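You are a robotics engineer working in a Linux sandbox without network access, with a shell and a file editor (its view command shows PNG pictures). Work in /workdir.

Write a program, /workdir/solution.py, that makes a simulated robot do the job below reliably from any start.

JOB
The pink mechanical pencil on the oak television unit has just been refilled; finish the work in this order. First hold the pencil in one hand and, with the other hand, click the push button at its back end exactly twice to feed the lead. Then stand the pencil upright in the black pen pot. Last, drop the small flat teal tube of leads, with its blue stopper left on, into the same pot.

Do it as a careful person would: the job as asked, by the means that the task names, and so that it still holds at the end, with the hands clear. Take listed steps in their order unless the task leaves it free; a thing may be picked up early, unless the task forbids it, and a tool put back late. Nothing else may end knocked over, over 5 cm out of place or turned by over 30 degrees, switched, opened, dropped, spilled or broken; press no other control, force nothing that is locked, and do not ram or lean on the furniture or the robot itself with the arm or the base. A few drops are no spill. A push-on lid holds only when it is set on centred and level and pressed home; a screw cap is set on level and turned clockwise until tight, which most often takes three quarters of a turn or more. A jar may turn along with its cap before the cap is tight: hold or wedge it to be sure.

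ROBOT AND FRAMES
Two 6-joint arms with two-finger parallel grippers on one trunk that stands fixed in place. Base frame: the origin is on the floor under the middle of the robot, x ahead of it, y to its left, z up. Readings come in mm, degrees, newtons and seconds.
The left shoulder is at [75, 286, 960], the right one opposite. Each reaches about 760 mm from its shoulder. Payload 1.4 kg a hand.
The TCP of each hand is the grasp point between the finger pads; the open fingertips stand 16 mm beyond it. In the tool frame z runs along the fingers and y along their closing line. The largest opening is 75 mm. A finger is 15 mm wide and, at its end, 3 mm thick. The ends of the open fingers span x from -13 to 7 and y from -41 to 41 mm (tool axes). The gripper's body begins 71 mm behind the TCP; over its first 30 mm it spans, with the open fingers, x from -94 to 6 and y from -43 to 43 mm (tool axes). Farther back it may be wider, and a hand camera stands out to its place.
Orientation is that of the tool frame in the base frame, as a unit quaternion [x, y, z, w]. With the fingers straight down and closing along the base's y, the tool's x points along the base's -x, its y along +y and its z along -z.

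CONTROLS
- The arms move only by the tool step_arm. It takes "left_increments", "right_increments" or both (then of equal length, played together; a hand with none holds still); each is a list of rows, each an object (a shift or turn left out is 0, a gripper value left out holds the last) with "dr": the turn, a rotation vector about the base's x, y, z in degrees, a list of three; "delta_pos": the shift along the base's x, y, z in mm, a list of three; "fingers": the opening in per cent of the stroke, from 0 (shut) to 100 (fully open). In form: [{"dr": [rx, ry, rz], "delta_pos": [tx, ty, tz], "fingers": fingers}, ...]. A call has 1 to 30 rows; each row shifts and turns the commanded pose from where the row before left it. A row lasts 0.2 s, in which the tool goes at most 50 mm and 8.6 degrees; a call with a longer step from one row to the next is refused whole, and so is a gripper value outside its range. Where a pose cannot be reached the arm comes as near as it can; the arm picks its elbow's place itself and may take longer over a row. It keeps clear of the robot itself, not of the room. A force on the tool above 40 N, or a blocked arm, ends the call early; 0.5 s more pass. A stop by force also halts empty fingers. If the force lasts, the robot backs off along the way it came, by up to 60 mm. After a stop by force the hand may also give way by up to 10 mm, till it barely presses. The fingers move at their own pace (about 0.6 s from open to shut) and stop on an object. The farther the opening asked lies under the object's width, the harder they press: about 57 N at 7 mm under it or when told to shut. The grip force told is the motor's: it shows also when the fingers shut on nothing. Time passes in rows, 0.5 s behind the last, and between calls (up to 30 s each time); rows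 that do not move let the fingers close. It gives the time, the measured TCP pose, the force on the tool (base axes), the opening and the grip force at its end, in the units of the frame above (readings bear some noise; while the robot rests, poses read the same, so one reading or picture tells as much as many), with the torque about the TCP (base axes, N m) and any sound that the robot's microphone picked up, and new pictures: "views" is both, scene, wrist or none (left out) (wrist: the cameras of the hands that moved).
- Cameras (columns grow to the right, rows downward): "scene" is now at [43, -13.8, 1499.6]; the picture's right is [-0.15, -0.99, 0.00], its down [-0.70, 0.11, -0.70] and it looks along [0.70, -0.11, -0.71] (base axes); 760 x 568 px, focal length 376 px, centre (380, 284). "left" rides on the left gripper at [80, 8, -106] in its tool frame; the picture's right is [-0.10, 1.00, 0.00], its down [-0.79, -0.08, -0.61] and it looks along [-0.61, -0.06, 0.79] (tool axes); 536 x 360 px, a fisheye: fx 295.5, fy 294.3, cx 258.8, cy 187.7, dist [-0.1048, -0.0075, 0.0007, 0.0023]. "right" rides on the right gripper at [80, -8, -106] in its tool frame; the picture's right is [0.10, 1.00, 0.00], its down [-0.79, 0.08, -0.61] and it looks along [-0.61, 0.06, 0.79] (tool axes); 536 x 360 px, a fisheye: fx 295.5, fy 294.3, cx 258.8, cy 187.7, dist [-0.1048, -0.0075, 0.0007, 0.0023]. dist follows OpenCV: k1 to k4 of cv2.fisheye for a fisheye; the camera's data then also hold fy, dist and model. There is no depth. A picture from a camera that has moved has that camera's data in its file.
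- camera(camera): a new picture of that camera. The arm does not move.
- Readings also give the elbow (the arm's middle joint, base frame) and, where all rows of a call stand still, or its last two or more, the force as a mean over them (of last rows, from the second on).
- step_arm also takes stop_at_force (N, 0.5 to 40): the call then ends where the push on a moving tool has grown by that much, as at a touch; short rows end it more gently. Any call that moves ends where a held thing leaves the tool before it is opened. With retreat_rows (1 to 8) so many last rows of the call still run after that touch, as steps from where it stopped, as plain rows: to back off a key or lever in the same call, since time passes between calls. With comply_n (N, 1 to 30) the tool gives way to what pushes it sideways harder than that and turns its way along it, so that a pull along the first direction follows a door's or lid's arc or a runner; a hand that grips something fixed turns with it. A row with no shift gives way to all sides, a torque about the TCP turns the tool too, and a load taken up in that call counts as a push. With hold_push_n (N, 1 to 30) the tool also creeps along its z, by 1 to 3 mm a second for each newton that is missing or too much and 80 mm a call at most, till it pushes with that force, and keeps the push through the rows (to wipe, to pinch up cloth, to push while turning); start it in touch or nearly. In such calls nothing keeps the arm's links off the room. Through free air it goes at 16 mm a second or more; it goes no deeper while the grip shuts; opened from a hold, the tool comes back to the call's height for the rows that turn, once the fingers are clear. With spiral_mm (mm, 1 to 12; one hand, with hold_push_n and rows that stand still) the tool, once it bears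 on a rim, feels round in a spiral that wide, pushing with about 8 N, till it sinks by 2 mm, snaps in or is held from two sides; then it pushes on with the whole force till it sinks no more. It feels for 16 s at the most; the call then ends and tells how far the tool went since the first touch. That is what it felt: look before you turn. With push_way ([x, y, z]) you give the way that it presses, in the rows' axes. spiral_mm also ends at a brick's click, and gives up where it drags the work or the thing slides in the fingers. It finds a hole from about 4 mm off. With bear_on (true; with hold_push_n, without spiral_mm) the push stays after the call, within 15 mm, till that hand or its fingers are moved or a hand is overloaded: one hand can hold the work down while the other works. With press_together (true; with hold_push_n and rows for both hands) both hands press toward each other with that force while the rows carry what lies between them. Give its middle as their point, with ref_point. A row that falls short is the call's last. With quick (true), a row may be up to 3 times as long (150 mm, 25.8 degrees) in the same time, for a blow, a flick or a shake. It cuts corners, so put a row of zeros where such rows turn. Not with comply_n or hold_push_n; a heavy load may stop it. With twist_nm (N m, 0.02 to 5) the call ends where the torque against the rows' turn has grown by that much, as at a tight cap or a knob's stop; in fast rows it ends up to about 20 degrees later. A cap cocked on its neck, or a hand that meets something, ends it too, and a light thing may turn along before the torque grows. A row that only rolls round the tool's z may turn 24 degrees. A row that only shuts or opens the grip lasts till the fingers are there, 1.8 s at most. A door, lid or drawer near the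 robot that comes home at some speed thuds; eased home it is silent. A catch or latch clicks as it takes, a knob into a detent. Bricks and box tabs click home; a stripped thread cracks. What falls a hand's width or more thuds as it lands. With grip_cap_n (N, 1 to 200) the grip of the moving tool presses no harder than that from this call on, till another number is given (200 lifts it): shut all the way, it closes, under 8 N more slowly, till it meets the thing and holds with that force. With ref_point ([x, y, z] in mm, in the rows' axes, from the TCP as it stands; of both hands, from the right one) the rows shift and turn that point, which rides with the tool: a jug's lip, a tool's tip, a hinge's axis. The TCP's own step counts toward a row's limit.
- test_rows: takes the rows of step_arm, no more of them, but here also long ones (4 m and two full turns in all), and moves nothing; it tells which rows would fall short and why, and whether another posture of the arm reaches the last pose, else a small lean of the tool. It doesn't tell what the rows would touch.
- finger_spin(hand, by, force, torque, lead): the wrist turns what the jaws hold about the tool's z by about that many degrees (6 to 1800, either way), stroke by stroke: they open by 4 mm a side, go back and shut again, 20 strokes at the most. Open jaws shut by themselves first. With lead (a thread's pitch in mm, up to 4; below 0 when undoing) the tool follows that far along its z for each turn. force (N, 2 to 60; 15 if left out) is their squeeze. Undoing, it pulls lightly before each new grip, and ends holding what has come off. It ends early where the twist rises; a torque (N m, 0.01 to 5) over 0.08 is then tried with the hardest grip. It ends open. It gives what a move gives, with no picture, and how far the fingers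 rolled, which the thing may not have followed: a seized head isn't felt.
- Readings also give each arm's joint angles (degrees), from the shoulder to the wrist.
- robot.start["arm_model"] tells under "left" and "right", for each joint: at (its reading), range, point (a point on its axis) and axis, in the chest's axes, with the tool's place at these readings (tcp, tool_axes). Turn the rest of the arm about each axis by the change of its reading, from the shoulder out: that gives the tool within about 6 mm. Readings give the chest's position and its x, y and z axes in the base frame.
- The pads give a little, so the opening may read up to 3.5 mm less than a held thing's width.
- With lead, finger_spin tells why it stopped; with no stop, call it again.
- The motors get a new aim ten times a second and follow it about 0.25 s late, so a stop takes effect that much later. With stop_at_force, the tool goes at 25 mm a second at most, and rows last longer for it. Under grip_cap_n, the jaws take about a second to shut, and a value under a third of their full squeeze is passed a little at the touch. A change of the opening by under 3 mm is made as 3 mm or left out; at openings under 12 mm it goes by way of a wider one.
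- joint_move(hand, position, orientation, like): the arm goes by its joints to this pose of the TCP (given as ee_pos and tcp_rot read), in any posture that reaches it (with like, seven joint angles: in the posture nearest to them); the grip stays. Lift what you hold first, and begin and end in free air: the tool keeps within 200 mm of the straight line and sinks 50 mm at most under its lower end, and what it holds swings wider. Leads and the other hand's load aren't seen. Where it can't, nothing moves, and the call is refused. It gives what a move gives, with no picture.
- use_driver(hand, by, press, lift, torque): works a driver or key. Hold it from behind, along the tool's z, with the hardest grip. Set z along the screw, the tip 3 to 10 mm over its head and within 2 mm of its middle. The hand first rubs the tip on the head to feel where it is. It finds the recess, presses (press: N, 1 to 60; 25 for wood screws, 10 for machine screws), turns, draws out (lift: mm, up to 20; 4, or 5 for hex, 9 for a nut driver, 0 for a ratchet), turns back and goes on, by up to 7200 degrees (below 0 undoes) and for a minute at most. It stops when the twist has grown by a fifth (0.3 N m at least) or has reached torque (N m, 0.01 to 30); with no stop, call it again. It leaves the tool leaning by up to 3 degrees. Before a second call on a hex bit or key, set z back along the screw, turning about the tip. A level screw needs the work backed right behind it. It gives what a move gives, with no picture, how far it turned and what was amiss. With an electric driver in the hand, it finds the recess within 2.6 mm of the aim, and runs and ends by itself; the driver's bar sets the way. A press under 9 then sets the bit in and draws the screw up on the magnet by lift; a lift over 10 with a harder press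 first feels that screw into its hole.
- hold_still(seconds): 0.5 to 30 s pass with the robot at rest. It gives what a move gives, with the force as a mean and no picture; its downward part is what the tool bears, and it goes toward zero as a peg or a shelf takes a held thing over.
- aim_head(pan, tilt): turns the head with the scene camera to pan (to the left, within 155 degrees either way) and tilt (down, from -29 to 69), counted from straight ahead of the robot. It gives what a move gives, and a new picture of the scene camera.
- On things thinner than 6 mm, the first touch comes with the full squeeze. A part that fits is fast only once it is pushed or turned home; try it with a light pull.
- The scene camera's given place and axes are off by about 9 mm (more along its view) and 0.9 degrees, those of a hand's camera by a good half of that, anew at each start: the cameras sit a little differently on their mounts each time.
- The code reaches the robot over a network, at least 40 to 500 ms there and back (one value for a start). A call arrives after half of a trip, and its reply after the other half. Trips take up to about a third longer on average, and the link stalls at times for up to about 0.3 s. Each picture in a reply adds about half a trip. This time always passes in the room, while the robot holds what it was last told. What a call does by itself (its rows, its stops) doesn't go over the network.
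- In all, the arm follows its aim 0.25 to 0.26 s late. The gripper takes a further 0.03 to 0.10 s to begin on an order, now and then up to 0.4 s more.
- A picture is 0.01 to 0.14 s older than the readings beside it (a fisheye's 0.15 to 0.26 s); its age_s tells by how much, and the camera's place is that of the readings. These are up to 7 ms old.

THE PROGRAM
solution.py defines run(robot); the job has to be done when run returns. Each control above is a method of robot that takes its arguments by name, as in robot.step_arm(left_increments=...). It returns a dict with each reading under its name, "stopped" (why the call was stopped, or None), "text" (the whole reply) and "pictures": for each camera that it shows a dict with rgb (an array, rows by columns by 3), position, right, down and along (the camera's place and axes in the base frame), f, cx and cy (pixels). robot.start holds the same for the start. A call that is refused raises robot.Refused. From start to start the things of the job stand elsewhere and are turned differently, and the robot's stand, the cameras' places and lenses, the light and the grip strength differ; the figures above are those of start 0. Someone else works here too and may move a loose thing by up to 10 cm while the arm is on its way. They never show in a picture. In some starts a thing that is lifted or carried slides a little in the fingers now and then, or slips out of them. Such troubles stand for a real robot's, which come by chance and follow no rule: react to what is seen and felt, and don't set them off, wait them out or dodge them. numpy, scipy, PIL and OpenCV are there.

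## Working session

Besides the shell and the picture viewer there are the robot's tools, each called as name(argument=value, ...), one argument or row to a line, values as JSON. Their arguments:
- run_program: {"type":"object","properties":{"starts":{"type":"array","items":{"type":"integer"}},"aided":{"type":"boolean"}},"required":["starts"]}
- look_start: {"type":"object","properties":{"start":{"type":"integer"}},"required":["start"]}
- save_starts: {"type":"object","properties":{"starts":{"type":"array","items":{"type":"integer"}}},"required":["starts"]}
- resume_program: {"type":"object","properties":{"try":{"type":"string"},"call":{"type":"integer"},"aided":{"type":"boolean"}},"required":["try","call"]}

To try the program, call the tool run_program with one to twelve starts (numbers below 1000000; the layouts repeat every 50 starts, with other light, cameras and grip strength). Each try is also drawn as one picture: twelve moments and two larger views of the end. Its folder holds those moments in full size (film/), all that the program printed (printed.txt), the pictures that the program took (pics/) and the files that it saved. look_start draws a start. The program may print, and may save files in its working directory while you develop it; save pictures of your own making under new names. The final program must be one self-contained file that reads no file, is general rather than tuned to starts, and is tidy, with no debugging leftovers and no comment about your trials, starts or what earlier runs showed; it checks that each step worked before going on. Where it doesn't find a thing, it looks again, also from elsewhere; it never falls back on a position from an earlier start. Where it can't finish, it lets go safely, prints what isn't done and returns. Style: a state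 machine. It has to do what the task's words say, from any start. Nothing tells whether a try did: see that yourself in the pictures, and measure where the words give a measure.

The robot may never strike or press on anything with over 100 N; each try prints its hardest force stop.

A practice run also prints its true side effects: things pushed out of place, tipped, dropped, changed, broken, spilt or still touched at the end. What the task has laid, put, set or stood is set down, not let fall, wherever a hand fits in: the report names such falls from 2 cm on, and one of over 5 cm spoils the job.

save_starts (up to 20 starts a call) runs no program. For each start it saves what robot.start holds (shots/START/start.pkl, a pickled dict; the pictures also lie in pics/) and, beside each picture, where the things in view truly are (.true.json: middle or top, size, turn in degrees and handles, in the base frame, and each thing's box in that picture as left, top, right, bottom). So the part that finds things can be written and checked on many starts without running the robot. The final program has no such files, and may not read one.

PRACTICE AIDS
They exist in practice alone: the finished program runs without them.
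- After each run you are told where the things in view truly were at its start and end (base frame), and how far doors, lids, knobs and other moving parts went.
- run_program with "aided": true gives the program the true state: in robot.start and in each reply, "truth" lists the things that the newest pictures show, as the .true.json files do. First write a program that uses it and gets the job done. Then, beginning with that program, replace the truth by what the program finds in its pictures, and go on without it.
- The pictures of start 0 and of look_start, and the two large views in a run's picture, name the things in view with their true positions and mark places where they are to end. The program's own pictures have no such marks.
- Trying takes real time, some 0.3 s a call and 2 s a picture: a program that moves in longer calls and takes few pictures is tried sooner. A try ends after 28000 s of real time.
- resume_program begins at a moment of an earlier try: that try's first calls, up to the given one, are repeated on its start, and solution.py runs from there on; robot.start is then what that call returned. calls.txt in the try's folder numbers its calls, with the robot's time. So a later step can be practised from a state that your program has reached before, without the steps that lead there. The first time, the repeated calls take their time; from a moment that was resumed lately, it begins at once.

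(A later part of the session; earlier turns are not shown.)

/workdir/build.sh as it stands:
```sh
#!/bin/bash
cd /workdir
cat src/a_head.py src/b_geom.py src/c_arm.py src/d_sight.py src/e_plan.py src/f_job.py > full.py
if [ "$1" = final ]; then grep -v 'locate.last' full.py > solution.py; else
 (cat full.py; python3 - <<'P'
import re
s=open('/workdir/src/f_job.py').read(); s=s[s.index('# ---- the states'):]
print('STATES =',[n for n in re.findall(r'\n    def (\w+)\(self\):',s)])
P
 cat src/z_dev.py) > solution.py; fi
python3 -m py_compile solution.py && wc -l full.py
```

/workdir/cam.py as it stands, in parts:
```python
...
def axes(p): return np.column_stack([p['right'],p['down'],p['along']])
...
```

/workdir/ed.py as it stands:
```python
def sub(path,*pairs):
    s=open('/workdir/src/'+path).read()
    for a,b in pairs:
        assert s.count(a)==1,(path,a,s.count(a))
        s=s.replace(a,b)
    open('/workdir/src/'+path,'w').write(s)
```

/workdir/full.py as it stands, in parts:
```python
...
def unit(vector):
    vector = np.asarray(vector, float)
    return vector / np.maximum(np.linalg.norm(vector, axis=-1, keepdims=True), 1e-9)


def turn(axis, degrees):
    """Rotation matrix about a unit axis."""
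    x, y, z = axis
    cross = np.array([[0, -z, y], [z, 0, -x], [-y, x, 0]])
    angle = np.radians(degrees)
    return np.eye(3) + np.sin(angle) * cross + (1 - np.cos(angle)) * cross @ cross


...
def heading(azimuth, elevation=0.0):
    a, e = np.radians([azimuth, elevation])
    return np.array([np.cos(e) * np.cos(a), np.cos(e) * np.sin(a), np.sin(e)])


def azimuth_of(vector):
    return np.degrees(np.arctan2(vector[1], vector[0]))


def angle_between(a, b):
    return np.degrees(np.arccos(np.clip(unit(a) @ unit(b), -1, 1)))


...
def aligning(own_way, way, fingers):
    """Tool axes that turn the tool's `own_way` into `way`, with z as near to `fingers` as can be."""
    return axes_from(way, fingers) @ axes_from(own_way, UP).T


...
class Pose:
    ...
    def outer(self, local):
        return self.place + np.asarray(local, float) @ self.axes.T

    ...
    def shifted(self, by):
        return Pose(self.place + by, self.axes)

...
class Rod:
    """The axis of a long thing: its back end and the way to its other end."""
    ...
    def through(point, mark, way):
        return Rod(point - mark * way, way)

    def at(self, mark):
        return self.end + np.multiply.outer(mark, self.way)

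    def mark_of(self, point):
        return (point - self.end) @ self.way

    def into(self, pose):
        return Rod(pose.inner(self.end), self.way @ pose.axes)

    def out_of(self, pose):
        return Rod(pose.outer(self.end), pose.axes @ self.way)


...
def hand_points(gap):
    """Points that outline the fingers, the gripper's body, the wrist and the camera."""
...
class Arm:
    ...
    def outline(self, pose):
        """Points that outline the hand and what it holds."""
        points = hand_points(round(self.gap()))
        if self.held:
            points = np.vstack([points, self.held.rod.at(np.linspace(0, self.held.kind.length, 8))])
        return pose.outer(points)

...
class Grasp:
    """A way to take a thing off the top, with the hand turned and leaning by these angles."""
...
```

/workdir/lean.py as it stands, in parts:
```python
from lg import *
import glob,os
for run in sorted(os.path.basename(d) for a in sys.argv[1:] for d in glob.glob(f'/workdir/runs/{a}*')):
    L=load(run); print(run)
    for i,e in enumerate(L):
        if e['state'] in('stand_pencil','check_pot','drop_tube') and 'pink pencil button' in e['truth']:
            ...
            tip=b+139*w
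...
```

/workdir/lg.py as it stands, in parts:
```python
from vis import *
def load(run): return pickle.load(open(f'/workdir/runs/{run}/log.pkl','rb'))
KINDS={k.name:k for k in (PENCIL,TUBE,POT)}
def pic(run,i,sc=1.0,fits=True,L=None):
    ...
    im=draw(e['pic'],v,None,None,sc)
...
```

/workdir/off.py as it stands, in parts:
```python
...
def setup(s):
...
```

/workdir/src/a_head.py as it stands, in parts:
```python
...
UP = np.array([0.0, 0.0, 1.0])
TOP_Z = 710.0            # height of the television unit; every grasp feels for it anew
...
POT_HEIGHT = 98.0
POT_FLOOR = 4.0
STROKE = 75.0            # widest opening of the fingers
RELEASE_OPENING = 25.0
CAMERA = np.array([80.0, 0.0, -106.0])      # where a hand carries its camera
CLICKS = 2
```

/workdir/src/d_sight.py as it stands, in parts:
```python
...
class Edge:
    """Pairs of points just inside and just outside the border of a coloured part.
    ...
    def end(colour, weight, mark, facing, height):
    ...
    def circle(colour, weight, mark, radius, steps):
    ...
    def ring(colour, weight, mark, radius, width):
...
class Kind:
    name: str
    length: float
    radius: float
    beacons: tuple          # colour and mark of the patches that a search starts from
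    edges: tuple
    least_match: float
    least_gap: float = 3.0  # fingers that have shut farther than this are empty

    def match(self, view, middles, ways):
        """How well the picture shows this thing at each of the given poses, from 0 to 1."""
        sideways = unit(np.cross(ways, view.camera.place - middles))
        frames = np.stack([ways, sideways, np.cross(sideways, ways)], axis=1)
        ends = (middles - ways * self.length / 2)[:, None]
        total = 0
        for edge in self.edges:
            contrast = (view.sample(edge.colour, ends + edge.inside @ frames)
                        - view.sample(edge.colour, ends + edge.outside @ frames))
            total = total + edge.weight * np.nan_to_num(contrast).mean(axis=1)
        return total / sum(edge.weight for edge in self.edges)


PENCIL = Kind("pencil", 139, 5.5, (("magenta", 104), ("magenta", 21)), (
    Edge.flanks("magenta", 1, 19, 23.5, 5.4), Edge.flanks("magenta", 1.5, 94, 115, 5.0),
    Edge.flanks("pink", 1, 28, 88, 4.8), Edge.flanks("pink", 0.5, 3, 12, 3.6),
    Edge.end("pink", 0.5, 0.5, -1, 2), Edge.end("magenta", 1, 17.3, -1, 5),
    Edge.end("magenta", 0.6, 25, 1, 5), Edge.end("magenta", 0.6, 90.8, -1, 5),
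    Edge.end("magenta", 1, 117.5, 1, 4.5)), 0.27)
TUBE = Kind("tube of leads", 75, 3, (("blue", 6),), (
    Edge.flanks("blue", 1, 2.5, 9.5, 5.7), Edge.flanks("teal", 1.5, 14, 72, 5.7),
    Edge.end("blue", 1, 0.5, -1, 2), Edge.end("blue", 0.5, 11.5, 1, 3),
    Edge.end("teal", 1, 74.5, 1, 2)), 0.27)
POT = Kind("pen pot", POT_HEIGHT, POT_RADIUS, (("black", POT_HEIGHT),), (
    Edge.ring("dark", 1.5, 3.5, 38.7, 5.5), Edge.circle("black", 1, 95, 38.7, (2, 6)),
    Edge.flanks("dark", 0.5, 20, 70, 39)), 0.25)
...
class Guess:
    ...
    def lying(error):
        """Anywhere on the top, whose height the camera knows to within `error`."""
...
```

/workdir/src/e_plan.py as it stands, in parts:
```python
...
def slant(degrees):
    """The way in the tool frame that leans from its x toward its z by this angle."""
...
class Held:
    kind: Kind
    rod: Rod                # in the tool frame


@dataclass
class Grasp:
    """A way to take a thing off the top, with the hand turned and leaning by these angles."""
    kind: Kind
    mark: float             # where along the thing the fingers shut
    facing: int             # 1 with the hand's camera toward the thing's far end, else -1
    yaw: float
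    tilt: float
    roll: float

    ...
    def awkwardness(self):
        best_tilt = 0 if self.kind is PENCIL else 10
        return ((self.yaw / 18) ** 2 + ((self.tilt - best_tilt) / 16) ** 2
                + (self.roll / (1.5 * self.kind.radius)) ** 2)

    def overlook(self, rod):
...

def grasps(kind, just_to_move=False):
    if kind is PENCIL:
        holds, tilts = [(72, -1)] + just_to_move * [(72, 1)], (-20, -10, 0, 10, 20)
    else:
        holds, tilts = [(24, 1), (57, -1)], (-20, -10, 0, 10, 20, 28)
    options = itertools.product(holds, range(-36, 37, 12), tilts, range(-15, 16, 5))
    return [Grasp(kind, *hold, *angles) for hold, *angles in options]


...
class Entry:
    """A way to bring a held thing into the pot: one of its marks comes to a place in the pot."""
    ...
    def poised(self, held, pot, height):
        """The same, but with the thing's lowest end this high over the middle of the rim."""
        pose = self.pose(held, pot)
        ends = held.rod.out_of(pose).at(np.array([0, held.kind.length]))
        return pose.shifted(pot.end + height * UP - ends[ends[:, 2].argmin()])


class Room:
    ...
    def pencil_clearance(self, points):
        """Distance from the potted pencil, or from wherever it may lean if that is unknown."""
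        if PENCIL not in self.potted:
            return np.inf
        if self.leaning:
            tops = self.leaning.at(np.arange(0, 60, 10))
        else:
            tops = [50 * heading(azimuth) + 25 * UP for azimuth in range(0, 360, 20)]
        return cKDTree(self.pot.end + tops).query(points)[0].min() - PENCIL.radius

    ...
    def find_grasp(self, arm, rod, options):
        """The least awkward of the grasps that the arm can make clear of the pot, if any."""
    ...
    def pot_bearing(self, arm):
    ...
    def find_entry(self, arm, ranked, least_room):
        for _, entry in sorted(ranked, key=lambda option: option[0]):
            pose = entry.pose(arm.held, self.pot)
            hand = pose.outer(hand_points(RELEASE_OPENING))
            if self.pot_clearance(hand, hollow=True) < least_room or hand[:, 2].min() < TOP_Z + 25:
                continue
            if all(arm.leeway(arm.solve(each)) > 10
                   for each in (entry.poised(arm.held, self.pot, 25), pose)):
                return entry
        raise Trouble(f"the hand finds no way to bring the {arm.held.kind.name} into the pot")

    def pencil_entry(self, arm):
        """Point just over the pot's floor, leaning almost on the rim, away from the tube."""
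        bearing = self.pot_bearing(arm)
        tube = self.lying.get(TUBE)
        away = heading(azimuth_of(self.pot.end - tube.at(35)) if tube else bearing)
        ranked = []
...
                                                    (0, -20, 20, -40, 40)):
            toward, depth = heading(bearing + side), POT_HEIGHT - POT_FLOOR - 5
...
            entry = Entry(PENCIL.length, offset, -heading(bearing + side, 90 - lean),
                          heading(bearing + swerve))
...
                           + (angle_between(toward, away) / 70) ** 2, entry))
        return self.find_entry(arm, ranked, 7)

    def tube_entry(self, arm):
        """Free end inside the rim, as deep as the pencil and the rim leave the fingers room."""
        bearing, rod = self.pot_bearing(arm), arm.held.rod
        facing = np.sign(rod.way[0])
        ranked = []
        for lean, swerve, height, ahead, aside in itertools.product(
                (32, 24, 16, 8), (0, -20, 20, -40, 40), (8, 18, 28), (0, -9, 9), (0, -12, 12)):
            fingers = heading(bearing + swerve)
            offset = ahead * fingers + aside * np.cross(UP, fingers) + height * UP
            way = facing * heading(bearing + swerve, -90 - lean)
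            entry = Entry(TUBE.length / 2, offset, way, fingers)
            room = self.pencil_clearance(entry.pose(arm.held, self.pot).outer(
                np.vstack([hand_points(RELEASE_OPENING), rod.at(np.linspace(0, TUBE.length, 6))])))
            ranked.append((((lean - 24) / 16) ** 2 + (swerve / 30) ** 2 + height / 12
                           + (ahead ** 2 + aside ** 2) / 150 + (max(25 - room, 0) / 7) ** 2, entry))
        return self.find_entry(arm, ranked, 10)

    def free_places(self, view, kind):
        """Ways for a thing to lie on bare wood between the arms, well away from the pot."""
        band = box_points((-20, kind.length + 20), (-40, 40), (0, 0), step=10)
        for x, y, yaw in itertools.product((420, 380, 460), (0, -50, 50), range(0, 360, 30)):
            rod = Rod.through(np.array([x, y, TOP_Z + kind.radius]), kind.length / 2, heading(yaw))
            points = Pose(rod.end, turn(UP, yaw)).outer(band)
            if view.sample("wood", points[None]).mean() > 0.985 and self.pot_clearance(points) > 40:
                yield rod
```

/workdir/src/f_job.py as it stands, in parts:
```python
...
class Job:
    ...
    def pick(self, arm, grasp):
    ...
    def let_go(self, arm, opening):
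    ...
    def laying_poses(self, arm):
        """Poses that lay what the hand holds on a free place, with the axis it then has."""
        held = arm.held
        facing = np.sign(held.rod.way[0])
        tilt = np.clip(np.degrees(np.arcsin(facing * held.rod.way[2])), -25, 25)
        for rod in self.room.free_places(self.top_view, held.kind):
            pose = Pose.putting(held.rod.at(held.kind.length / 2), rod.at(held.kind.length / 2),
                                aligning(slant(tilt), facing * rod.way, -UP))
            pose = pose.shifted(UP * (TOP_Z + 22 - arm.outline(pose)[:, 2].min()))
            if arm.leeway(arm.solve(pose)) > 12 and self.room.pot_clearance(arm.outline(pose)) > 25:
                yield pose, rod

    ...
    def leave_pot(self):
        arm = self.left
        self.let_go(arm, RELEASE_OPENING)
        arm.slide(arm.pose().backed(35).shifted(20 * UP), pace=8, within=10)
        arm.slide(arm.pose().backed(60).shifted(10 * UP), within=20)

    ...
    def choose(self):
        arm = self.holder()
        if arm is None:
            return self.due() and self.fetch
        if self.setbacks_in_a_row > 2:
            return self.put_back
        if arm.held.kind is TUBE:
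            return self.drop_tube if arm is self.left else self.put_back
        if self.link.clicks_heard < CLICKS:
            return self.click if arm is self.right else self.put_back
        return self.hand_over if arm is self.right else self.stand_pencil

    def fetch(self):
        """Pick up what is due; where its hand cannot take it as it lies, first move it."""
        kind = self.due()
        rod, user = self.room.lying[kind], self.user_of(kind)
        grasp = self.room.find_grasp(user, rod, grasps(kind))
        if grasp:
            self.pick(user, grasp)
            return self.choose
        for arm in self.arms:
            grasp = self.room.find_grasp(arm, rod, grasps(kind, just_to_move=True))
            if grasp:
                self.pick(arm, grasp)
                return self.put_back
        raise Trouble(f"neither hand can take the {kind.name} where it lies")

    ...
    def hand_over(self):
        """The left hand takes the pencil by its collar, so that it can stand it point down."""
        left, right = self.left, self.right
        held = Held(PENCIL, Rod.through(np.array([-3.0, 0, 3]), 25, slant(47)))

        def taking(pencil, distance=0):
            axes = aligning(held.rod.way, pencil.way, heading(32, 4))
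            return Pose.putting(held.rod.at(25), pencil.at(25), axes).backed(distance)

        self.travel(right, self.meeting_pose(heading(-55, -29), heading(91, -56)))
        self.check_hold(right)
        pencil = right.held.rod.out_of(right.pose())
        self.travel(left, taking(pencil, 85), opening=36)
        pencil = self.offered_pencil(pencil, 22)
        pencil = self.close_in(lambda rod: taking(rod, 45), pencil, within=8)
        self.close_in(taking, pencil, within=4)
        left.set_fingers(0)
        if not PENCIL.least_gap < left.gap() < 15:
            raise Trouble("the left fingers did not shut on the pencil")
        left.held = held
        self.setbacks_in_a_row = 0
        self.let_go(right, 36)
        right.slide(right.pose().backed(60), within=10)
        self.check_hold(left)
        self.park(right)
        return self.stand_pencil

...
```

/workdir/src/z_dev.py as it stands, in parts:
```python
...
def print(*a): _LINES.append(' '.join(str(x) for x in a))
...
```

```bash
cd /workdir; python3 - <<'P'
from ed import sub
sub('a_head.py',('RELEASE_OPENING = 25.0\n',''))
sub('d_sight.py',
('Edge.ring("dark", 1.5, 3.5, 38.7, 5.5), Edge.circle("black", 1, 95, 38.7, (2, 6)),','Edge.ring("dark", 1.5, 3.5, 39.5, 5.5), Edge.circle("black", 1, 95, 38.9, (2, 6)),'),
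('''    least_match: float
''','''    least_match: float
    release: float = 0.0    # how far the fingers open over the pot
'''),
('Edge.end("magenta", 1, 117.5, 1, 4.5)), 0.27)','Edge.end("magenta", 1, 117.5, 1, 4.5)), 0.27, release=46)'),
('Edge.end("teal", 1, 74.5, 1, 2)), 0.27)','Edge.end("teal", 1, 74.5, 1, 2)), 0.27, release=22)'))
sub('e_plan.py',
('''    rod: Rod                # in the tool frame

''','''    rod: Rod                # in the tool frame

    def facing(self):
        return np.sign(self.rod.way[0])

    def tilt(self):
        return np.degrees(np.arcsin(self.facing() * self.rod.way[2]))

    def mark(self):
        return self.rod.mark_of(np.array([-2.0, 0, 10]))

'''),
('''        best_tilt = 0 if self.kind is PENCIL else 10
        return ((self.yaw / 18) ** 2 + ((self.tilt - best_tilt) / 16) ** 2
                + (self.roll / (1.5 * self.kind.radius)) ** 2)
''','''        best_tilt = 0 if self.kind is PENCIL else 12
        return ((self.yaw / 18) ** 2 + ((self.tilt - best_tilt) / 18) ** 2
                + (self.roll / (1.5 * self.kind.radius)) ** 2 + 3 * self.just_to_move())

    def just_to_move(self):
        """Whether the work cannot go on from this grasp, so that it only serves to move the thing."""
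        return self.facing > 0 if self.kind is PENCIL else self.tilt < 0
'''),
('''def grasps(kind, just_to_move=False):
    if kind is PENCIL:
        holds, tilts = [(72, -1)] + just_to_move * [(72, 1)], (-20, -10, 0, 10, 20)
''','''def grasps(kind):
    if kind is PENCIL:
        holds, tilts = [(72, 1), (72, -1)], (-20, -10, 0, 10, 20)
'''),
('''        """The same, but with the thing's lowest end this high over the middle of the rim."""
        pose = self.pose(held, pot)
        ends = held.rod.out_of(pose).at(np.array([0, held.kind.length]))
        return pose.shifted(pot.end + height * UP - ends[ends[:, 2].argmin()])
''','''        """The same, but with the thing's lowest end this high over the rim and well within it."""
        pose = self.pose(held, pot)
        ends = held.rod.out_of(pose).at(np.array([0, held.kind.length]))
        lowest = ends[ends[:, 2].argmin()] - pot.end
        inward = -0.6 * (lowest @ self.fingers) * self.fingers
        return pose.shifted(inward + (height - lowest[2]) * UP)
'''),
('tops = self.leaning.at(np.arange(0, 60, 10))','tops = self.leaning.at(np.arange(0, PENCIL.length, 10))'),
('''            hand = pose.outer(hand_points(RELEASE_OPENING))
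''','''            hand = pose.outer(np.vstack([hand_points(10), hand_points(arm.held.kind.release)]))
'''),
('''        """Point just over the pot's floor, leaning almost on the rim, away from the tube."""''',
 '''        """Point just over the pot's floor, leaning on the rim at the side away from the tube."""'''),
('''        for lean, side, swerve in itertools.product((9, 15, 22), range(0, 360, 30),
                                                    (0, -20, 20, -40, 40)):
            toward, depth = heading(bearing + side), POT_HEIGHT - POT_FLOOR - 5
            offset = (27 - depth * np.tan(np.radians(lean))) * toward - depth * UP
            entry = Entry(PENCIL.length, offset, -heading(bearing + side, 90 - lean),
                          heading(bearing + swerve))
            ranked.append(((lean / 9) ** 2 + (swerve / 30) ** 2
                           + (angle_between(toward, away) / 70) ** 2, entry))
        return self.find_entry(arm, ranked, 7)
''','''        for lean, side, swerve in itertools.product((10, 15), range(-150, 181, 30),
                                                    (0, -20, 20, -40, 40)):
            toward, depth = heading(bearing + swerve + side), POT_HEIGHT - POT_FLOOR - 6
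            offset = (28 - depth * np.tan(np.radians(lean))) * toward - depth * UP
            entry = Entry(PENCIL.length, offset, -heading(azimuth_of(toward), 90 - lean),
                          heading(bearing + swerve))
            ranked.append(((lean / 7) ** 2 + (swerve / 30) ** 2 + ((abs(side) - 90) / 35) ** 2
                           + (angle_between(toward, away) / 90) ** 2, entry))
        return self.find_entry(arm, ranked, 8)
'''),
)
s=open('src/e_plan.py').read()
a=s.index('    def tube_entry'); b=s.index('    def free_places')
s=s[:a]+'''    def tube_entry(self, arm):
        """Free end inside the rim, with the fingers and the tube's fall clear of the pencil."""
        bearing, held = self.pot_bearing(arm), arm.held
        hand = np.vstack([hand_points(10), hand_points(TUBE.release)])
        ranked = []
        for lean, swerve, height, ahead, aside in itertools.product(
                (32, 22, 12), (0, -20, 20, -40, 40), (8, 18), (0, 7), (0, -8, 8, -15, 15)):
            fingers = heading(bearing + swerve)
            offset = ahead * fingers + aside * np.cross(UP, fingers) + height * UP
            way = held.facing() * heading(bearing + swerve, -90 - lean)
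            entry = Entry(TUBE.length / 2, offset, way, fingers)
            pose = entry.pose(held, self.pot)
            room = self.pencil_clearance(np.vstack([
                pose.outer(hand), entry.poised(held, self.pot, -12).outer(hand)]))
            tube = held.rod.out_of(pose).at(np.linspace(0, TUBE.length, 6))
            fall = self.pencil_clearance(np.vstack([tube - drop * UP for drop in (0, 20, 40, 60)]))
            ranked.append((((lean + held.tilt() - 42) / 14) ** 2 + (swerve / 30) ** 2 + height / 12
                           + (ahead ** 2 + aside ** 2) / 200 + (max(24 - room, 0) / 6) ** 2
                           + (max(18 - fall, 0) / 8) ** 2, entry))
        return self.find_entry(arm, ranked, 9)

'''+s[b:]
open('src/e_plan.py','w').write(s)
sub('f_job.py',
('''        facing = np.sign(held.rod.way[0])
        tilt = np.clip(np.degrees(np.arcsin(facing * held.rod.way[2])), -25, 25)
''','''        tilt = np.clip(held.tilt(), -25, 28)
'''),
('aligning(slant(tilt), facing * rod.way, -UP))','aligning(slant(tilt), held.facing() * rod.way, -UP))'),
('self.let_go(arm, RELEASE_OPENING)','self.let_go(arm, arm.held.kind.release)'),
('''        if self.setbacks_in_a_row > 2:
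            return self.put_back
        if arm.held.kind is TUBE:
            return self.drop_tube if arm is self.left else self.put_back
        if self.link.clicks_heard < CLICKS:
            return self.click if arm is self.right else self.put_back
        return self.hand_over if arm is self.right else self.stand_pencil
''','''        held, clicked = arm.held, self.link.clicks_heard >= CLICKS
        if self.setbacks_in_a_row > 2:
            return self.put_back
        if held.kind is TUBE:
            return self.drop_tube if arm is self.left and held.tilt() > -8 else self.put_back
        if arm is self.left:
            return self.stand_pencil if clicked and held.mark() < 35 else self.put_back
        if held.facing() > 0 or held.mark() < 52:
            return self.put_back
        return self.hand_over if clicked else self.click
'''),
('''        grasp = self.room.find_grasp(user, rod, grasps(kind))
        if grasp:
            self.pick(user, grasp)
            return self.choose
        for arm in self.arms:
            grasp = self.room.find_grasp(arm, rod, grasps(kind, just_to_move=True))
            if grasp:
                self.pick(arm, grasp)
                return self.put_back
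''','''        for arm in sorted(self.arms, key=lambda each: each is not user):
            grasp = self.room.find_grasp(arm, rod, grasps(kind))
            if grasp:
                self.pick(arm, grasp)
                return self.choose
'''),
('''        held = Held(PENCIL, Rod.through(np.array([-3.0, 0, 3]), 25, slant(47)))
''','''        held = Held(PENCIL, Rod.through(np.array([-2.5, 0, 4]), 19, slant(47)))
'''),
)
P
./build.sh; cat > t7.py <<'P'
from off import *
t0=time.time()
for s in range(50):
    L,R,room,T=setup(s)
    tube=Rod.through(T['lead tube'],39.5,heading(90)); tube.end[2]=TOP_Z+3; room.lying[TUBE]=tube
    L.held=Held(PENCIL,Rod.through(np.array([-2.5,0,4]),19,slant(47)))
    e=room.pencil_entry(L); lean=angle_between(e.way,-UP); room.potted={PENCIL}; room.leaning=Rod(e.offset-139*e.way+[0,0,-5]-4*unit(e.way*[1,1,0]),e.way)
    side=(azimuth_of(-e.way)-azimuth_of(e.fingers)+180)%360-180; sw=azimuth_of(e.fingers)-room.pot_bearing(L)
    L.held=None
    h=room.find_grasp(L,tube,grasps(TUBE))
    L.held=Held(TUBE,Rod.through(np.array([-2.,0,13]),h.mark,h.facing*slant(h.tilt if h.tilt>=0 else 10)))
    e=room.tube_entry(L); p=e.pose(L.held,room.pot)
    print(s,f'{lean:.0f}/{side:.0f}/{sw:.0f}',(h.facing,h.yaw,h.tilt,h.roll),f'{90-angle_between(p.axes[:,2],-UP):.0f}',np.round(e.offset@turn(UP,azimuth_of(e.fingers))).astype(int),f'{azimuth_of(e.fingers)-room.pot_bearing(L):.0f} c{room.pencil_clearance(L.outline(p)):.0f}',end=' || ' if s%2==0 else '\n')
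print(time.time()-t0)
P
python3 t7.py
```

```text
1218 full.py
0 10/90/0 (-1, 0, 20, 0) 42 [ 0 -8  8] 0 c-0 || 1 10/90/0 (-1, 0, 10, 0) 42 [ 0 -8  8] 0 c-2
2 10/90/0 (-1, 0, 0, 0) 32 [ 0 -8  8] 0 c-1 || 3 10/90/-0 (-1, 0, 10, 0) 42 [ 0 -8  8] -0 c-2
4 10/90/-0 (-1, 0, 10, 0) 42 [ 0 -8  8] -0 c-2 || 5 10/90/0 (1, 0, 0, -5) 32 [ 0 -8  8] 0 c0
6 10/90/0 (1, -36, 10, -5) 42 [ 0 -8  8] 0 c-3 || 7 10/90/0 (-1, 0, 10, 0) 42 [ 0 -8  8] 0 c-2
8 10/90/0 (-1, 0, 20, 5) 42 [ 0 -8  8] 0 c-0 || 9 10/90/0 (-1, 0, 10, 0) 42 [ 0 -8  8] 0 c-2
10 10/90/0 (1, 0, 0, 0) 32 [ 0 -8  8] 0 c0 || 11 10/90/0 (-1, 0, 20, 0) 42 [ 0 -8  8] 0 c-0
12 10/90/0 (-1, 0, 10, 0) 42 [ 0 -8  8] 0 c-2 || 13 10/90/0 (1, 0, 10, 0) 42 [ 0 -8  8] 0 c-3
14 10/90/0 (1, 0, 0, -5) 32 [ 0 -8  8] 0 c0 || 15 10/90/0 (-1, 0, 10, 0) 42 [ 0 -8  8] 0 c-2
16 10/90/0 (-1, 0, 10, 0) 42 [ 0 -8  8] 0 c-2 || 17 10/90/0 (1, 24, -20, -5) 42 [ 0 -8  8] 0 c-3
18 10/90/0 (-1, 0, 10, 0) 42 [ 0 -8  8] 0 c-2 || 19 10/90/0 (-1, 12, 20, 0) 42 [ 0 -8  8] 0 c-0
20 10/90/0 (-1, 0, 10, 0) 42 [ 0 -8  8] 0 c-2 || 21 10/90/0 (-1, 0, 20, 0) 42 [ 0 -8  8] 0 c-0
22 10/90/-0 (-1, 0, 10, 0) 42 [ 0 -8  8] -0 c-2 || 23 10/90/0 (-1, 0, 10, 0) 42 [ 0 -8  8] 0 c-2
24 10/90/-0 (1, 0, 0, -5) 32 [ 0 -8  8] -0 c0 || 25 10/90/0 (1, 0, 0, -5) 32 [ 0 -8  8] 0 c0
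26 10/90/0 (-1, 0, 10, 0) 42 [ 0 -8  8] 0 c-2 || 27 10/90/0 (1, 0, 10, 0) 42 [ 0 -8  8] 0 c-3
28 10/90/-0 (-1, 0, 10, 0) 42 [ 0 -8  8] -0 c-2 || 29 10/90/0 (1, 0, 0, -5) 32 [ 0 -8  8] 0 c0
30 10/90/-0 (1, -12, 10, 0) 42 [ 0 -8  8] -0 c-3 || 31 10/90/0 (1, 12, -20, -5) 42 [ 0 -8  8] 0 c-3
32 10/90/0 (-1, 0, 10, 0) 42 [ 0 -8  8] 0 c-2 || 33 10/90/20 (-1, 0, 10, 0) 42 [ 0 -8  8] 20 c-2
34 10/90/20 (-1, 0, 20, 0) 42 [ 0 -8  8] 20 c-0 || 35 10/90/0 (1, 0, 0, 0) 32 [ 0 -8  8] 0 c0
36 10/90/0 (-1, -12, 10, 0) 42 [ 0 -8  8] 0 c-2 || 37 10/90/0 (1, 0, 10, 0) 42 [ 0 -8  8] 0 c-3
38 10/90/0 (1, 0, 0, 0) 32 [ 0 -8  8] 0 c0 || 39 10/90/0 (-1, 0, 10, 0) 42 [ 0 -8  8] 0 c-2
40 10/120/0 (-1, 0, 10, 0) 32 [ 0 -8  8] 20 c-3 || 41 10/90/-0 (1, -24, 10, -5) 42 [ 0 -8  8] -0 c-3
42 10/90/-0 (-1, 0, 10, 0) 42 [ 0 -8  8] -0 c-2 || 43 10/90/0 (-1, -12, 10, 0) 42 [ 0 -8  8] 0 c-2
44 10/90/0 (1, -24, 10, -5) 42 [ 0 -8  8] 0 c-3 || 45 10/90/0 (-1, 0, 20, 0) 42 [ 0 -8  8] 0 c-0
46 10/90/0 (1, 0, 0, -5) 32 [ 0 -8  8] 0 c0 || 47 10/90/0 (-1, 0, 20, 0) 42 [ 0 -8  8] 0 c-0
48 10/90/-0 (-1, 0, 10, 0) 42 [ 0 -8  8] -0 c-2 || 49 10/90/-0 (-1, 0, 0, 0) 32 [ 0 -8  8] -0 c-1
25.905157566070557
```

run_program(
  starts=[6,17,31,40,41,44,24,20],
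  aided=true,
)

```text
start 6: the program ran to its end; ended at 254 s after 121 calls; force stops 0; side effects: none; picture: runs/016_start6/film.png
truly, at the start (base frame, mm): mechanical pencil middle [550.0, -111.0, 716.0], turned 0.0 degrees; pen pot middle [637.0, 151.0, 759.0], turned -175.0 degrees; lead tube middle [550.0, 64.0, 713.0], turned 0.0 degrees
truly, at the end (base frame, mm): mechanical pencil middle [643.0, 151.0, 764.0], turned -169.0 degrees; pink pencil button middle [639.0, 113.0, 820.0], slid to -0.0 (shut 0.0, open 3.0); pen pot middle [639.0, 151.0, 759.0], turned -179.0 degrees; lead tube middle [641.0, 171.0, 748.0], turned -131.0 degrees; pen middle [450.0, 800.0, 715.0], turned -90.0 degrees; pen middle [550.0, 800.0, 715.0], turned -90.0 degrees; top grey drawer middle [521.0, 690.0, 549.0], slid to 0.0 (shut 0.0, open 400.0); lead tube cap middle [619.0, 173.0, 722.0], turned -131.0 degrees; pencil cap middle [639.0, 110.0, 823.0], turned -169.0 degrees
truly, parts that move: top grey drawer slides from 0 (shut) to 400 (open) mm: 0 at the start, 0 to 0 on the way, 0 at the end; pink pencil button slides from 0 (shut) to 3 (open) mm: -0 at the start, -0 to 3 on the way, -0 at the end; wood door turns from 0 (shut) to 100 (open) degrees: 0 at the start, 0 to 0 on the way, 0 at the end
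The job is done.
END t 253.7 clicks 2

start 17: the program ran to its end; ended at 323 s after 145 calls; force stops 0; side effects: none; picture: runs/016_start17/film.png
truly, at the start (base frame, mm): mechanical pencil middle [550.0, -161.0, 716.0], turned 0.0 degrees; pen pot middle [601.0, 105.0, 759.0], turned -2.0 degrees; lead tube middle [550.0, 14.0, 713.0], turned 0.0 degrees
truly, at the end (base frame, mm): mechanical pencil middle [609.0, 129.0, 774.0], turned 176.0 degrees; pink pencil button middle [615.0, 138.0, 841.0], slid to -0.0 (shut 0.0, open 3.0); pen pot middle [602.0, 105.0, 759.0], turned -2.0 degrees; lead tube middle [599.0, 102.0, 731.0], turned 74.0 degrees; pen middle [450.0, 750.0, 715.0], turned -90.0 degrees; pen middle [550.0, 750.0, 715.0], turned -90.0 degrees; top grey drawer middle [521.0, 640.0, 549.0], slid to 0.0 (shut 0.0, open 400.0)
truly, parts that move: top grey drawer slides from 0 (shut) to 400 (open) mm: 0 at the start, 0 to 0 on the way, 0 at the end; pink pencil button slides from 0 (shut) to 3 (open) mm: -0 at the start, -0 to 3 on the way, -0 at the end; wood door turns from 0 (shut) to 100 (open) degrees: 0 at the start, 0 to 0 on the way, 0 at the end
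The job is done.
END t 323.3 clicks 2

start 31: the program ran to its end; ended at 286 s after 147 calls; force stops 0; side effects: none; picture: runs/016_start31/film.png
truly, at the start (base frame, mm): mechanical pencil middle [550.0, -161.0, 716.0], turned 0.0 degrees; pen pot middle [619.0, 155.0, 759.0], turned 80.0 degrees; lead tube middle [550.0, 14.0, 713.0], turned 0.0 degrees
truly, at the end (base frame, mm): mechanical pencil middle [628.0, 179.0, 773.0], turned 129.0 degrees; pink pencil button middle [635.0, 192.0, 840.0], slid to -0.0 (shut 0.0, open 3.0); pen pot middle [620.0, 157.0, 759.0], turned 79.0 degrees; lead tube middle [631.0, 144.0, 750.0], turned -104.0 degrees; pen middle [450.0, 750.0, 715.0], turned -90.0 degrees; pen middle [550.0, 750.0, 715.0], turned -90.0 degrees; top grey drawer middle [521.0, 640.0, 549.0], slid to 0.0 (shut 0.0, open 400.0); lead tube cap middle [615.0, 148.0, 720.0], turned -104.0 degrees
truly, parts that move: top grey drawer slides from 0 (shut) to 400 (open) mm: 0 at the start, 0 to 0 on the way, 0 at the end; pink pencil button slides from 0 (shut) to 3 (open) mm: -0 at the start, -0 to 3 on the way, -0 at the end; wood door turns from 0 (shut) to 100 (open) degrees: 0 at the start, 0 to 0 on the way, 0 at the end
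The job is done.
END t 285.7 clicks 2

start 40: the program ran to its end; ended at 182 s after 67 calls; force stops 0; side effects: none; picture: runs/016_start40/film.png
truly, at the start (base frame, mm): mechanical pencil middle [550.0, -111.0, 716.0], turned 0.0 degrees; pen pot middle [703.0, 214.0, 759.0], turned 170.0 degrees; lead tube middle [550.0, 64.0, 713.0], turned 0.0 degrees; lead tube cap middle [550.0, 30.0, 713.0], turned 0.0 degrees
truly, at the end (base frame, mm): mechanical pencil middle [550.0, -111.0, 716.0], turned 0.0 degrees; pen pot middle [703.0, 214.0, 759.0], turned 170.0 degrees; lead tube middle [550.0, 64.0, 713.0], turned 0.0 degrees; pen middle [450.0, 800.0, 715.0], turned -90.0 degrees; pen middle [550.0, 800.0, 715.0], turned -90.0 degrees; top grey drawer middle [521.0, 690.0, 549.0], slid to 0.0 (shut 0.0, open 400.0)
truly, parts that move: top grey drawer slides from 0 (shut) to 400 (open) mm: 0 at the start, 0 to 0 on the way, 0 at the end; pink pencil button slides from 0 (shut) to 3 (open) mm: -0 at the start, -0 to -0 on the way, -0 at the end
tback: the right arm cannot follow a straight line there.
Setback: the right arm cannot follow a straight line there.
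Setback: the right arm cannot follow a straight line there.
Setback: the right arm cannot follow a straight line there.
Setback: the right arm cannot follow a straight line there.
Setback: the right arm cannot follow a straight line there.
Not done: the button has clicked 0 times instead of 2; the pencil is not in the pot; the tube of leads is not in the pot.
END t 182.3 clicks 0

start 41: the program ran to its end; ended at 241 s after 118 calls; force stops 0; side effects: none; picture: runs/016_start41/film.png
truly, at the start (base frame, mm): mechanical pencil middle [500.0, -111.0, 716.0], turned 0.0 degrees; pen pot middle [519.0, 189.0, 759.0], turned -169.0 degrees; lead tube middle [500.0, 64.0, 713.0], turned 0.0 degrees
truly, at the end (base frame, mm): mechanical pencil middle [528.0, 212.0, 773.0], turned 170.0 degrees; pink pencil button middle [531.0, 226.0, 840.0], slid to -0.0 (shut 0.0, open 3.0); pen pot middle [520.0, 189.0, 759.0], turned -168.0 degrees; lead tube middle [519.0, 186.0, 736.0], turned 25.0 degrees; pen middle [400.0, 800.0, 715.0], turned -90.0 degrees; pen middle [500.0, 800.0, 715.0], turned -90.0 degrees; top grey drawer middle [471.0, 690.0, 549.0], slid to 0.0 (shut 0.0, open 400.0)
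truly, parts that move: top grey drawer slides from 0 (shut) to 400 (open) mm: 0 at the start, 0 to 0 on the way, 0 at the end; pink pencil button slides from 0 (shut) to 3 (open) mm: -0 at the start, -0 to 3 on the way, -0 at the end; wood door turns from 0 (shut) to 100 (open) degrees: 0 at the start, 0 to 0 on the way, 0 at the end
The job is done.
END t 240.6 clicks 2

start 44: the program ran to its end; ended at 251 s after 126 calls; force stops 0; side effects: none; picture: runs/016_start44/film.png
truly, at the start (base frame, mm): mechanical pencil middle [550.0, -61.0, 716.0], turned 0.0 degrees; pen pot middle [592.0, 266.0, 759.0], turned 45.0 degrees; lead tube middle [550.0, 114.0, 713.0], turned 0.0 degrees
truly, at the end (base frame, mm): mechanical pencil middle [598.0, 289.0, 773.0], turned 156.0 degrees; pink pencil button middle [601.0, 304.0, 840.0], slid to -0.0 (shut 0.0, open 3.0); pen pot middle [592.0, 266.0, 759.0], turned 45.0 degrees; lead tube middle [596.0, 262.0, 736.0], turned 57.0 degrees; pen middle [450.0, 850.0, 715.0], turned -90.0 degrees; pen middle [550.0, 850.0, 715.0], turned -90.0 degrees; top grey drawer middle [521.0, 740.0, 549.0], slid to 0.0 (shut 0.0, open 400.0)
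truly, parts that move: top grey drawer slides from 0 (shut) to 400 (open) mm: 0 at the start, 0 to 0 on the way, 0 at the end; pink pencil button slides from 0 (shut) to 3 (open) mm: -0 at the start, -0 to 3 on the way, -0 at the end; wood door turns from 0 (shut) to 100 (open) degrees: 0 at the start, 0 to 0 on the way, 0 at the end
The job is done.
END t 251.3 clicks 2

start 24: the program ran to its end; ended at 245 s after 120 calls; force stops 0; side effects: none; picture: runs/016_start24/film.png
truly, at the start (base frame, mm): mechanical pencil middle [500.0, -111.0, 716.0], turned 0.0 degrees; pen pot middle [585.0, 112.0, 759.0], turned -44.0 degrees; lead tube middle [500.0, 64.0, 713.0], turned 0.0 degrees
truly, at the end (base frame, mm): mechanical pencil middle [590.0, 136.0, 774.0], turned 169.0 degrees; pink pencil button middle [590.0, 149.0, 840.0], slid to -0.0 (shut 0.0, open 3.0); pen pot middle [586.0, 112.0, 759.0], turned -44.0 degrees; lead tube middle [584.0, 114.0, 731.0], turned 93.0 degrees; pen middle [400.0, 800.0, 715.0], turned -90.0 degrees; pen middle [500.0, 800.0, 715.0], turned -90.0 degrees; top grey drawer middle [471.0, 690.0, 549.0], slid to 0.0 (shut 0.0, open 400.0)
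truly, parts that move: top grey drawer slides from 0 (shut) to 400 (open) mm: 0 at the start, 0 to 0 on the way, 0 at the end; pink pencil button slides from 0 (shut) to 3 (open) mm: -0 at the start, -0 to 3 on the way, -0 at the end; wood door turns from 0 (shut) to 100 (open) degrees: 0 at the start, 0 to 0 on the way, 0 at the end
The job is done.
END t 245.1 clicks 2

start 20: the program ran to its end; ended at 240 s after 116 calls; force stops 0; side effects: none; picture: runs/016_start20/film.png
truly, at the start (base frame, mm): mechanical pencil middle [550.0, -61.0, 716.0], turned 0.0 degrees; pen pot middle [682.0, 339.0, 759.0], turned -122.0 degrees; lead tube middle [550.0, 114.0, 713.0], turned 0.0 degrees
truly, at the end (base frame, mm): mechanical pencil middle [678.0, 362.0, 773.0], turned -167.0 degrees; pink pencil button middle [675.0, 376.0, 840.0], slid to -0.0 (shut 0.0, open 3.0); pen pot middle [682.0, 339.0, 759.0], turned -122.0 degrees; lead tube middle [684.0, 338.0, 733.0], turned -74.0 degrees; lead tube cap middle [654.0, 328.0, 719.0], turned -74.0 degrees; pen middle [550.0, 850.0, 715.0], turned -90.0 degrees; top grey drawer middle [521.0, 740.0, 549.0], slid to 0.0 (shut 0.0, open 400.0)
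truly, parts that move: top grey drawer slides from 0 (shut) to 400 (open) mm: 0 at the start, 0 to 0 on the way, 0 at the end; pink pencil button slides from 0 (shut) to 3 (open) mm: -0 at the start, -0 to 3 on the way, -0 at the end; wood door turns from 0 (shut) to 100 (open) degrees: 0 at the start, 0 to 0 on the way, 0 at the end
The job is done.
END t 239.5 clicks 2
```

```bash
cd /workdir; sed -n '4,18p' runs/016_start40/log.txt | cut -c1-180; python3 lean.py 016_start6; awk '/== stand_pencil/,/== check_pot/' runs/016_start6/log.txt | cut -c1-170 | grep -v swing; python3 rel.py 016 | cut -d'|' -f1,3
```

```text
    see#0 scene pen pot [53 53 53 13] end [679.5 202.3 807.2] way [   1    0 -100] err [-23.1 -11.7  -0.8]
    see#0 scene pencil [54 33 30 26] end [ 525.6 -201.   713.7] way [  0 100   0]
    see#0 scene tube of leads [55 30 29 29] end [526.5  14.  712.9] way [  2 100   0] err [-22.9 -10.5  -0.1]
== choose t=10.0 clicks 0
== fetch t=10.0 clicks 0
  find_grasp -> {'mark': 72, 'facing': -1, 'yaw': 0, 'tilt': 0, 'roll': 0}
  swing right at [ 525.5 -130.5  819.2] trail [-1.7 -0.2 -3.8] gap 28.5 q [ 25  65  41  74  89 -66]
    see#1 right pencil [56 47 46 35] end [ 552.8 -191.2  722.8] way [ -3 100  -2] err [ 0.7 -2.3  4.8] tool [ 61.7 -27.3  95.8] [-100    2    3]
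Setback: the right arm cannot follow a straight line there.
== recover t=18.1 clicks 0
  set_fingers left at [411.7 502.9 865. ] trail [-0.7  0.3 -4.2] gap 75.0 q [-30  25 101  35  90   0]
  slide left at [403.  499.2 886.4] trail [2.1 1.2 7.7] gap 75.0 q [-30  22 100  39  90   0]
  set_fingers right at [ 525.3 -130.4  818.9] trail [-1.5 -0.3 -3.5] gap 28.5 q [ 25  65  41  74  90 -66]
  slide right at [ 524.9 -132.8  840.4] trail [ 0.1 -0.2  0. ] gap 28.5 q [ 24  66  35  80  89 -66]
== survey t=26.7 clicks 0
016_start6
   20 stand_pencil tilt 10 btn [ 14.  33. 176.] tip [ 2. 14. 88.] pot [637. 151.] 0
   21 check_pot tilt 35 btn [ -1. -44.  70.] tip [ 1. 35.  5.] pot [639. 151.] 0
   27 drop_tube tilt 35 btn [ -1. -44.  70.] tip [ 1. 35.  5.] pot [639. 151.] 0
   28 drop_tube tilt 35 btn [ -1. -44.  70.] tip [ 1. 35.  5.] pot [639. 151.] 0
   29 check_pot tilt 35 btn [  0. -45.  70.] tip [ 7. 34.  5.] pot [639. 151.] 0
== stand_pencil t=147.8 clicks 2
    see#19 left pencil [85 85 85 85] end [550.4 183.1 907.3] way [-17   5 -98] err [ 7.9 -6.1 -0.5] tool [-18.5  -2.   -6. ] [71 -1 70]
    see#19 left pen pot [58 58 58 24] end [645.6 144.1 812.5] way [   5   -3 -100] err [11.2 -8.4  4.6] tool [-47.1 -18.3 129.9] [53 -3 85]
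  find_entry -> {'mark': 139, 'offset': array([  3.2,  12.1, -88. ]), 'way': array([-0. , -0.2, -1. ]), 'fingers': array([ 1. , -0.3,  0. ])}
  slide left at [646.9 181.9 920.3] trail [-1.4 -0.3 -8.6] gap 11.2 q [ 8 46 64 25 78  2]
    see#20 left pencil [86 86 86 86] end [656.3 180.4 937.9] way [ -5 -17 -98] err [ 8.5 -5.8  4.1] tool [-19.2  -1.9  -5.5] [72 -1 70]
    see#20 left pen pot [27 27 27  5] end [647.2 146.  812.3] way [   5   -1 -100] err [12.5 -5.5  4.4] tool [ 73.5 -16.2  85.3] [67 17 72]
  slide left at [652.4 184.2 849.1] trail [ -6.5  -0.4 -13. ] gap 11.2 q [ 8 50 74  9 78  1]
  push left at [652.8 184.  848.9] trail [ -6.9  -0.2 -16.8] gap 11.2 q [ 8 50 74  9 78  1]
   !! left hand out of reach, approached as far as the arm can: row 1 (row 1: the arm can't take that pose from this posture; short by 0.0 mm and 4.0 degrees)
  set_fingers left at [654.6 183.2 851.3] trail [ -8.7   0.6 -19.2] gap 46.2 q [ 8 50 74  9 78  1]
  slide left at [628.6 195.7 898.9] trail [ 1.7 -3.  -4.4] gap 46.2 q [ 7 40 80 12 78  0]
  slide left at [587.4 215.1 946.8] trail [-3.3 -0.4  3.2] gap 46.2 q [ 5 28 89 16 77 -1]
== check_pot t=185.1 clicks 2
016_start17 | pot [15. -6.  8.] tip [17. -5.  7.] grip [13. -4.  7.] potway [   3.    1. -100.]
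016_start20 | pot [5. 9. 2.] tip [4. 9. 2.] grip [0. 5. 3.] potway [   0.    0. -100.]
016_start24 | pot [ 0. -2. -8.] tip [ 2. -3. -8.] grip [ 7.  3. -9.] potway [  -3.   -2. -100.]
016_start31 | pot [ 7. 10.  5.] tip [9. 8. 5.] grip [5. 4. 6.] potway [   3.    4. -100.]
016_start40
016_start41 | pot [ 4. -1. -7.] tip [ 5. -1. -5.] grip [ 5. -5. -4.] potway [  -1.    7. -100.]
016_start44 | pot [14.  7. -5.] tip [10.  5. -0.] grip [9. 2. 0.] potway [  -1.    2. -100.]
016_start6 | pot [11. -0.  4.] tip [13. -2.  4.] grip [ 8. -1.  4.] potway [   5.    1. -100.]
```

```bash
cd /workdir; cat > jumps.py <<'P'
from lg import *
import glob,os
np.set_printoptions(precision=0,suppress=True)
for run in sorted(os.path.basename(d) for a in sys.argv[1:] for d in glob.glob(f'/workdir/runs/{a}*')):
    L=load(run); out=''
    for n in ('mechanical pencil','lead tube','pen pot'):
        prev=None
        for i,e in enumerate(L):
            if n not in e['truth']: continue
            c=np.array(e['truth'][n]['centre'])
            if prev is not None and abs(c[2]-prev[2])<2 and (c[2]<720 or n=='pen pot') and np.linalg.norm(c-prev)>7: out+=f' {n}#{i} {e["state"]} {c-prev}'
            prev=c
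    # in-hand changes
    last={}
    for i,e in enumerate(L):
        for n,g,l,r in e['fits']:
            if r and l==1.4:
                P=Pose(*e['tool']); h=Rod(*r).into(P); k=(n,e['cam']); m=h.mark_of(np.array([-2,0,10.])); t=np.degrees(np.arcsin(h.way[2]))
                if k in last and (abs(m-last[k][0])>4 or abs(t-last[k][1])>6): out+=f' HOLD {k}#{i} {m-last[k][0]:.0f}mm {t-last[k][1]:.0f}deg'
                last[k]=(m,t)
    if out: print(run,out)
P
python3 jumps.py 012 013 016; cat > t9.py <<'P'
from off import *
import itertools
L,R,room,T=setup(0); room.pot=Rod(np.array([600,500,808.]),-UP)
for name,arm,kind,ys in (('pencil R',R,PENCIL,(-260,-160,-60,40)),('pencil L',L,PENCIL,(-60,40)),('tube L',L,TUBE,(-80,14,114,214)),('tube R',R,TUBE,(-80,14))):
  for big in (0,1):
    opts=grasps(kind) if not big else [Grasp(kind,*h,y,t,r) for h in ([(72,1),(72,-1)] if kind is PENCIL else [(24,1),(57,-1)]) for y in (-48,-36,-24,0,24,36,48) for t in (-36,-20,0,20,36) for r in (-15,0,15)]
    out=[]
    for y in ys:
        best=0
        for x in range(560,720,20):
            rod=Rod.through(np.array([x,y,TOP_Z+kind.radius]),kind.length/2,heading(90))
            g=room.find_grasp(arm,rod,opts)
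            if not g: break
            best=(x,g.facing,g.yaw,g.tilt,g.roll)
        out.append((y,best))
    print(name,big,out)
P
python3 t9.py
```

```text
012_start8  lead tube#30 survey [8. 0. 0.] lead tube#38 survey [11. -3.  0.]
013_start24  HOLD ('tube of leads', 'left')#27 13mm -7deg
013_start31  HOLD ('tube of leads', 'left')#25 -5mm -4deg HOLD ('tube of leads', 'left')#31 -8mm -6deg HOLD ('tube of leads', 'left')#37 8mm -11deg HOLD ('tube of leads', 'left')#39 -5mm 5deg
016_start17  HOLD ('tube of leads', 'left')#29 2mm 21deg
016_start24  HOLD ('tube of leads', 'left')#28 15mm -10deg
016_start31  HOLD ('tube of leads', 'left')#28 -4mm -13deg
016_start41  HOLD ('tube of leads', 'left')#25 -4mm -4deg
016_start44  HOLD ('tube of leads', 'left')#27 8mm -6deg
pencil R 0 [(-260, (680, 1, -24, 20, -15)), (-160, (660, 1, -12, 10, -15)), (-60, (620, 1, 0, 10, -15)), (40, (560, -1, 0, -20, 15))]
pencil R 1 [(-260, (700, -1, -36, -36, 15)), (-160, (700, -1, -48, -36, 15)), (-60, (660, -1, -24, -36, 15)), (40, (600, -1, -24, -36, 15))]
pencil L 0 [(-60, (560, -1, -12, 10, 15)), (40, (620, -1, 0, 10, 15))]
pencil L 1 [(-60, (600, 1, 24, -36, -15)), (40, (660, 1, 24, -36, -15))]
tube L 0 [(-80, (560, -1, -12, 10, 15)), (14, (620, -1, 0, 20, 15)), (114, (660, -1, 12, 20, 15)), (214, (680, -1, 24, 28, 10))]
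tube L 1 [(-80, (580, 1, 24, -36, -15)), (14, (640, 1, 24, -36, -15)), (114, (680, 1, 36, -36, -15)), (214, (700, -1, 24, 36, 15))]
tube R 0 [(-80, (660, 1, -12, 20, -15)), (14, (620, 1, 0, 28, -15))]
tube R 1 [(-80, (660, -1, -24, -36, 15)), (14, (620, -1, -24, -36, 15))]
```

```bash
cd /workdir; for a in 24:'2[6-8]' 17:'2[6-9]' 44:'2[5-7]'; do grep -E "see#${a#*:} left tube" runs/016_start${a%:*}/log.txt | cut -c1-170; done; python3 lg.py 4 0.9 016_start24:26,27,28 016_start44:27 016_start17:27,28,29 016_start31:28
```

```text
    see#26 left tube of leads [80 80 80 80] end [507.7  23.2 777.1] way [ -1 100   2] err [-2.5  7.7 -4.3] tool [-21.6  -3.3  16. ] [100   2  -6]
    see#27 left tube of leads [69 69 69 69] end [485.7 125.1 898.5] way [-78  31 -55] err [-0.9  3.2 -7.3] tool [-20.4  -2.8  15.8] [100   0  -3]
    see#28 left tube of leads [61 61 55 55] end [623.6  84.6 846.6] way [-62  26 -74] err [14.2 -2.  -3.7] tool [-31.5  -4.4  30.1] [ 98   4 -21]
    see#26 left tube of leads [79 79 49 49] end [405.9 -37.5 702.3] way [49 87  1] err [-11.6 -12.1 -10.3] tool [-46.1   8.7 109.2] [99 -4 16]
    see#27 left tube of leads [87 87 87 50] end [404.2 -34.6 705.2] way [50 86  2] err [-12.9  -9.4  -6.9] tool [-29.1  -0.5  30.9] [99  1 15]
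    see#28 left tube of leads [89 89 89 89] end [404.7 -33.9 706.4] way [50 86  4] err [-12.4  -8.8  -5.1] tool [-25.8  -1.3  17.8] [99  0 14]
    see#29 left tube of leads [80 80 80 80] end [417.8 -48.1 773.6] way [51 86  6] err [-9.9 -8.2 -1. ] tool [-24.4  -5.4  17.7] [100   1   8]
    see#25 left tube of leads [64 64 64 64] end [559.   61.9 778.9] way [25 97  6] err [ 1.8 -7.  -0.8] tool [-20.6  -1.5  19.4] [100   2  -7]
    see#26 left tube of leads [49 49 49 49] end [492.9 266.9 894.9] way [-87   9 -49] err [0.6 2.4 3.5] tool [-16.8  -1.2  17. ] [ 99   3 -10]
    see#27 left tube of leads [49 49 49 49] end [642.8 253.4 860. ] way [-61   5 -79] err [5.7 2.2 6.8] tool [-23.   -1.5  25.5] [ 98   4 -20]
```

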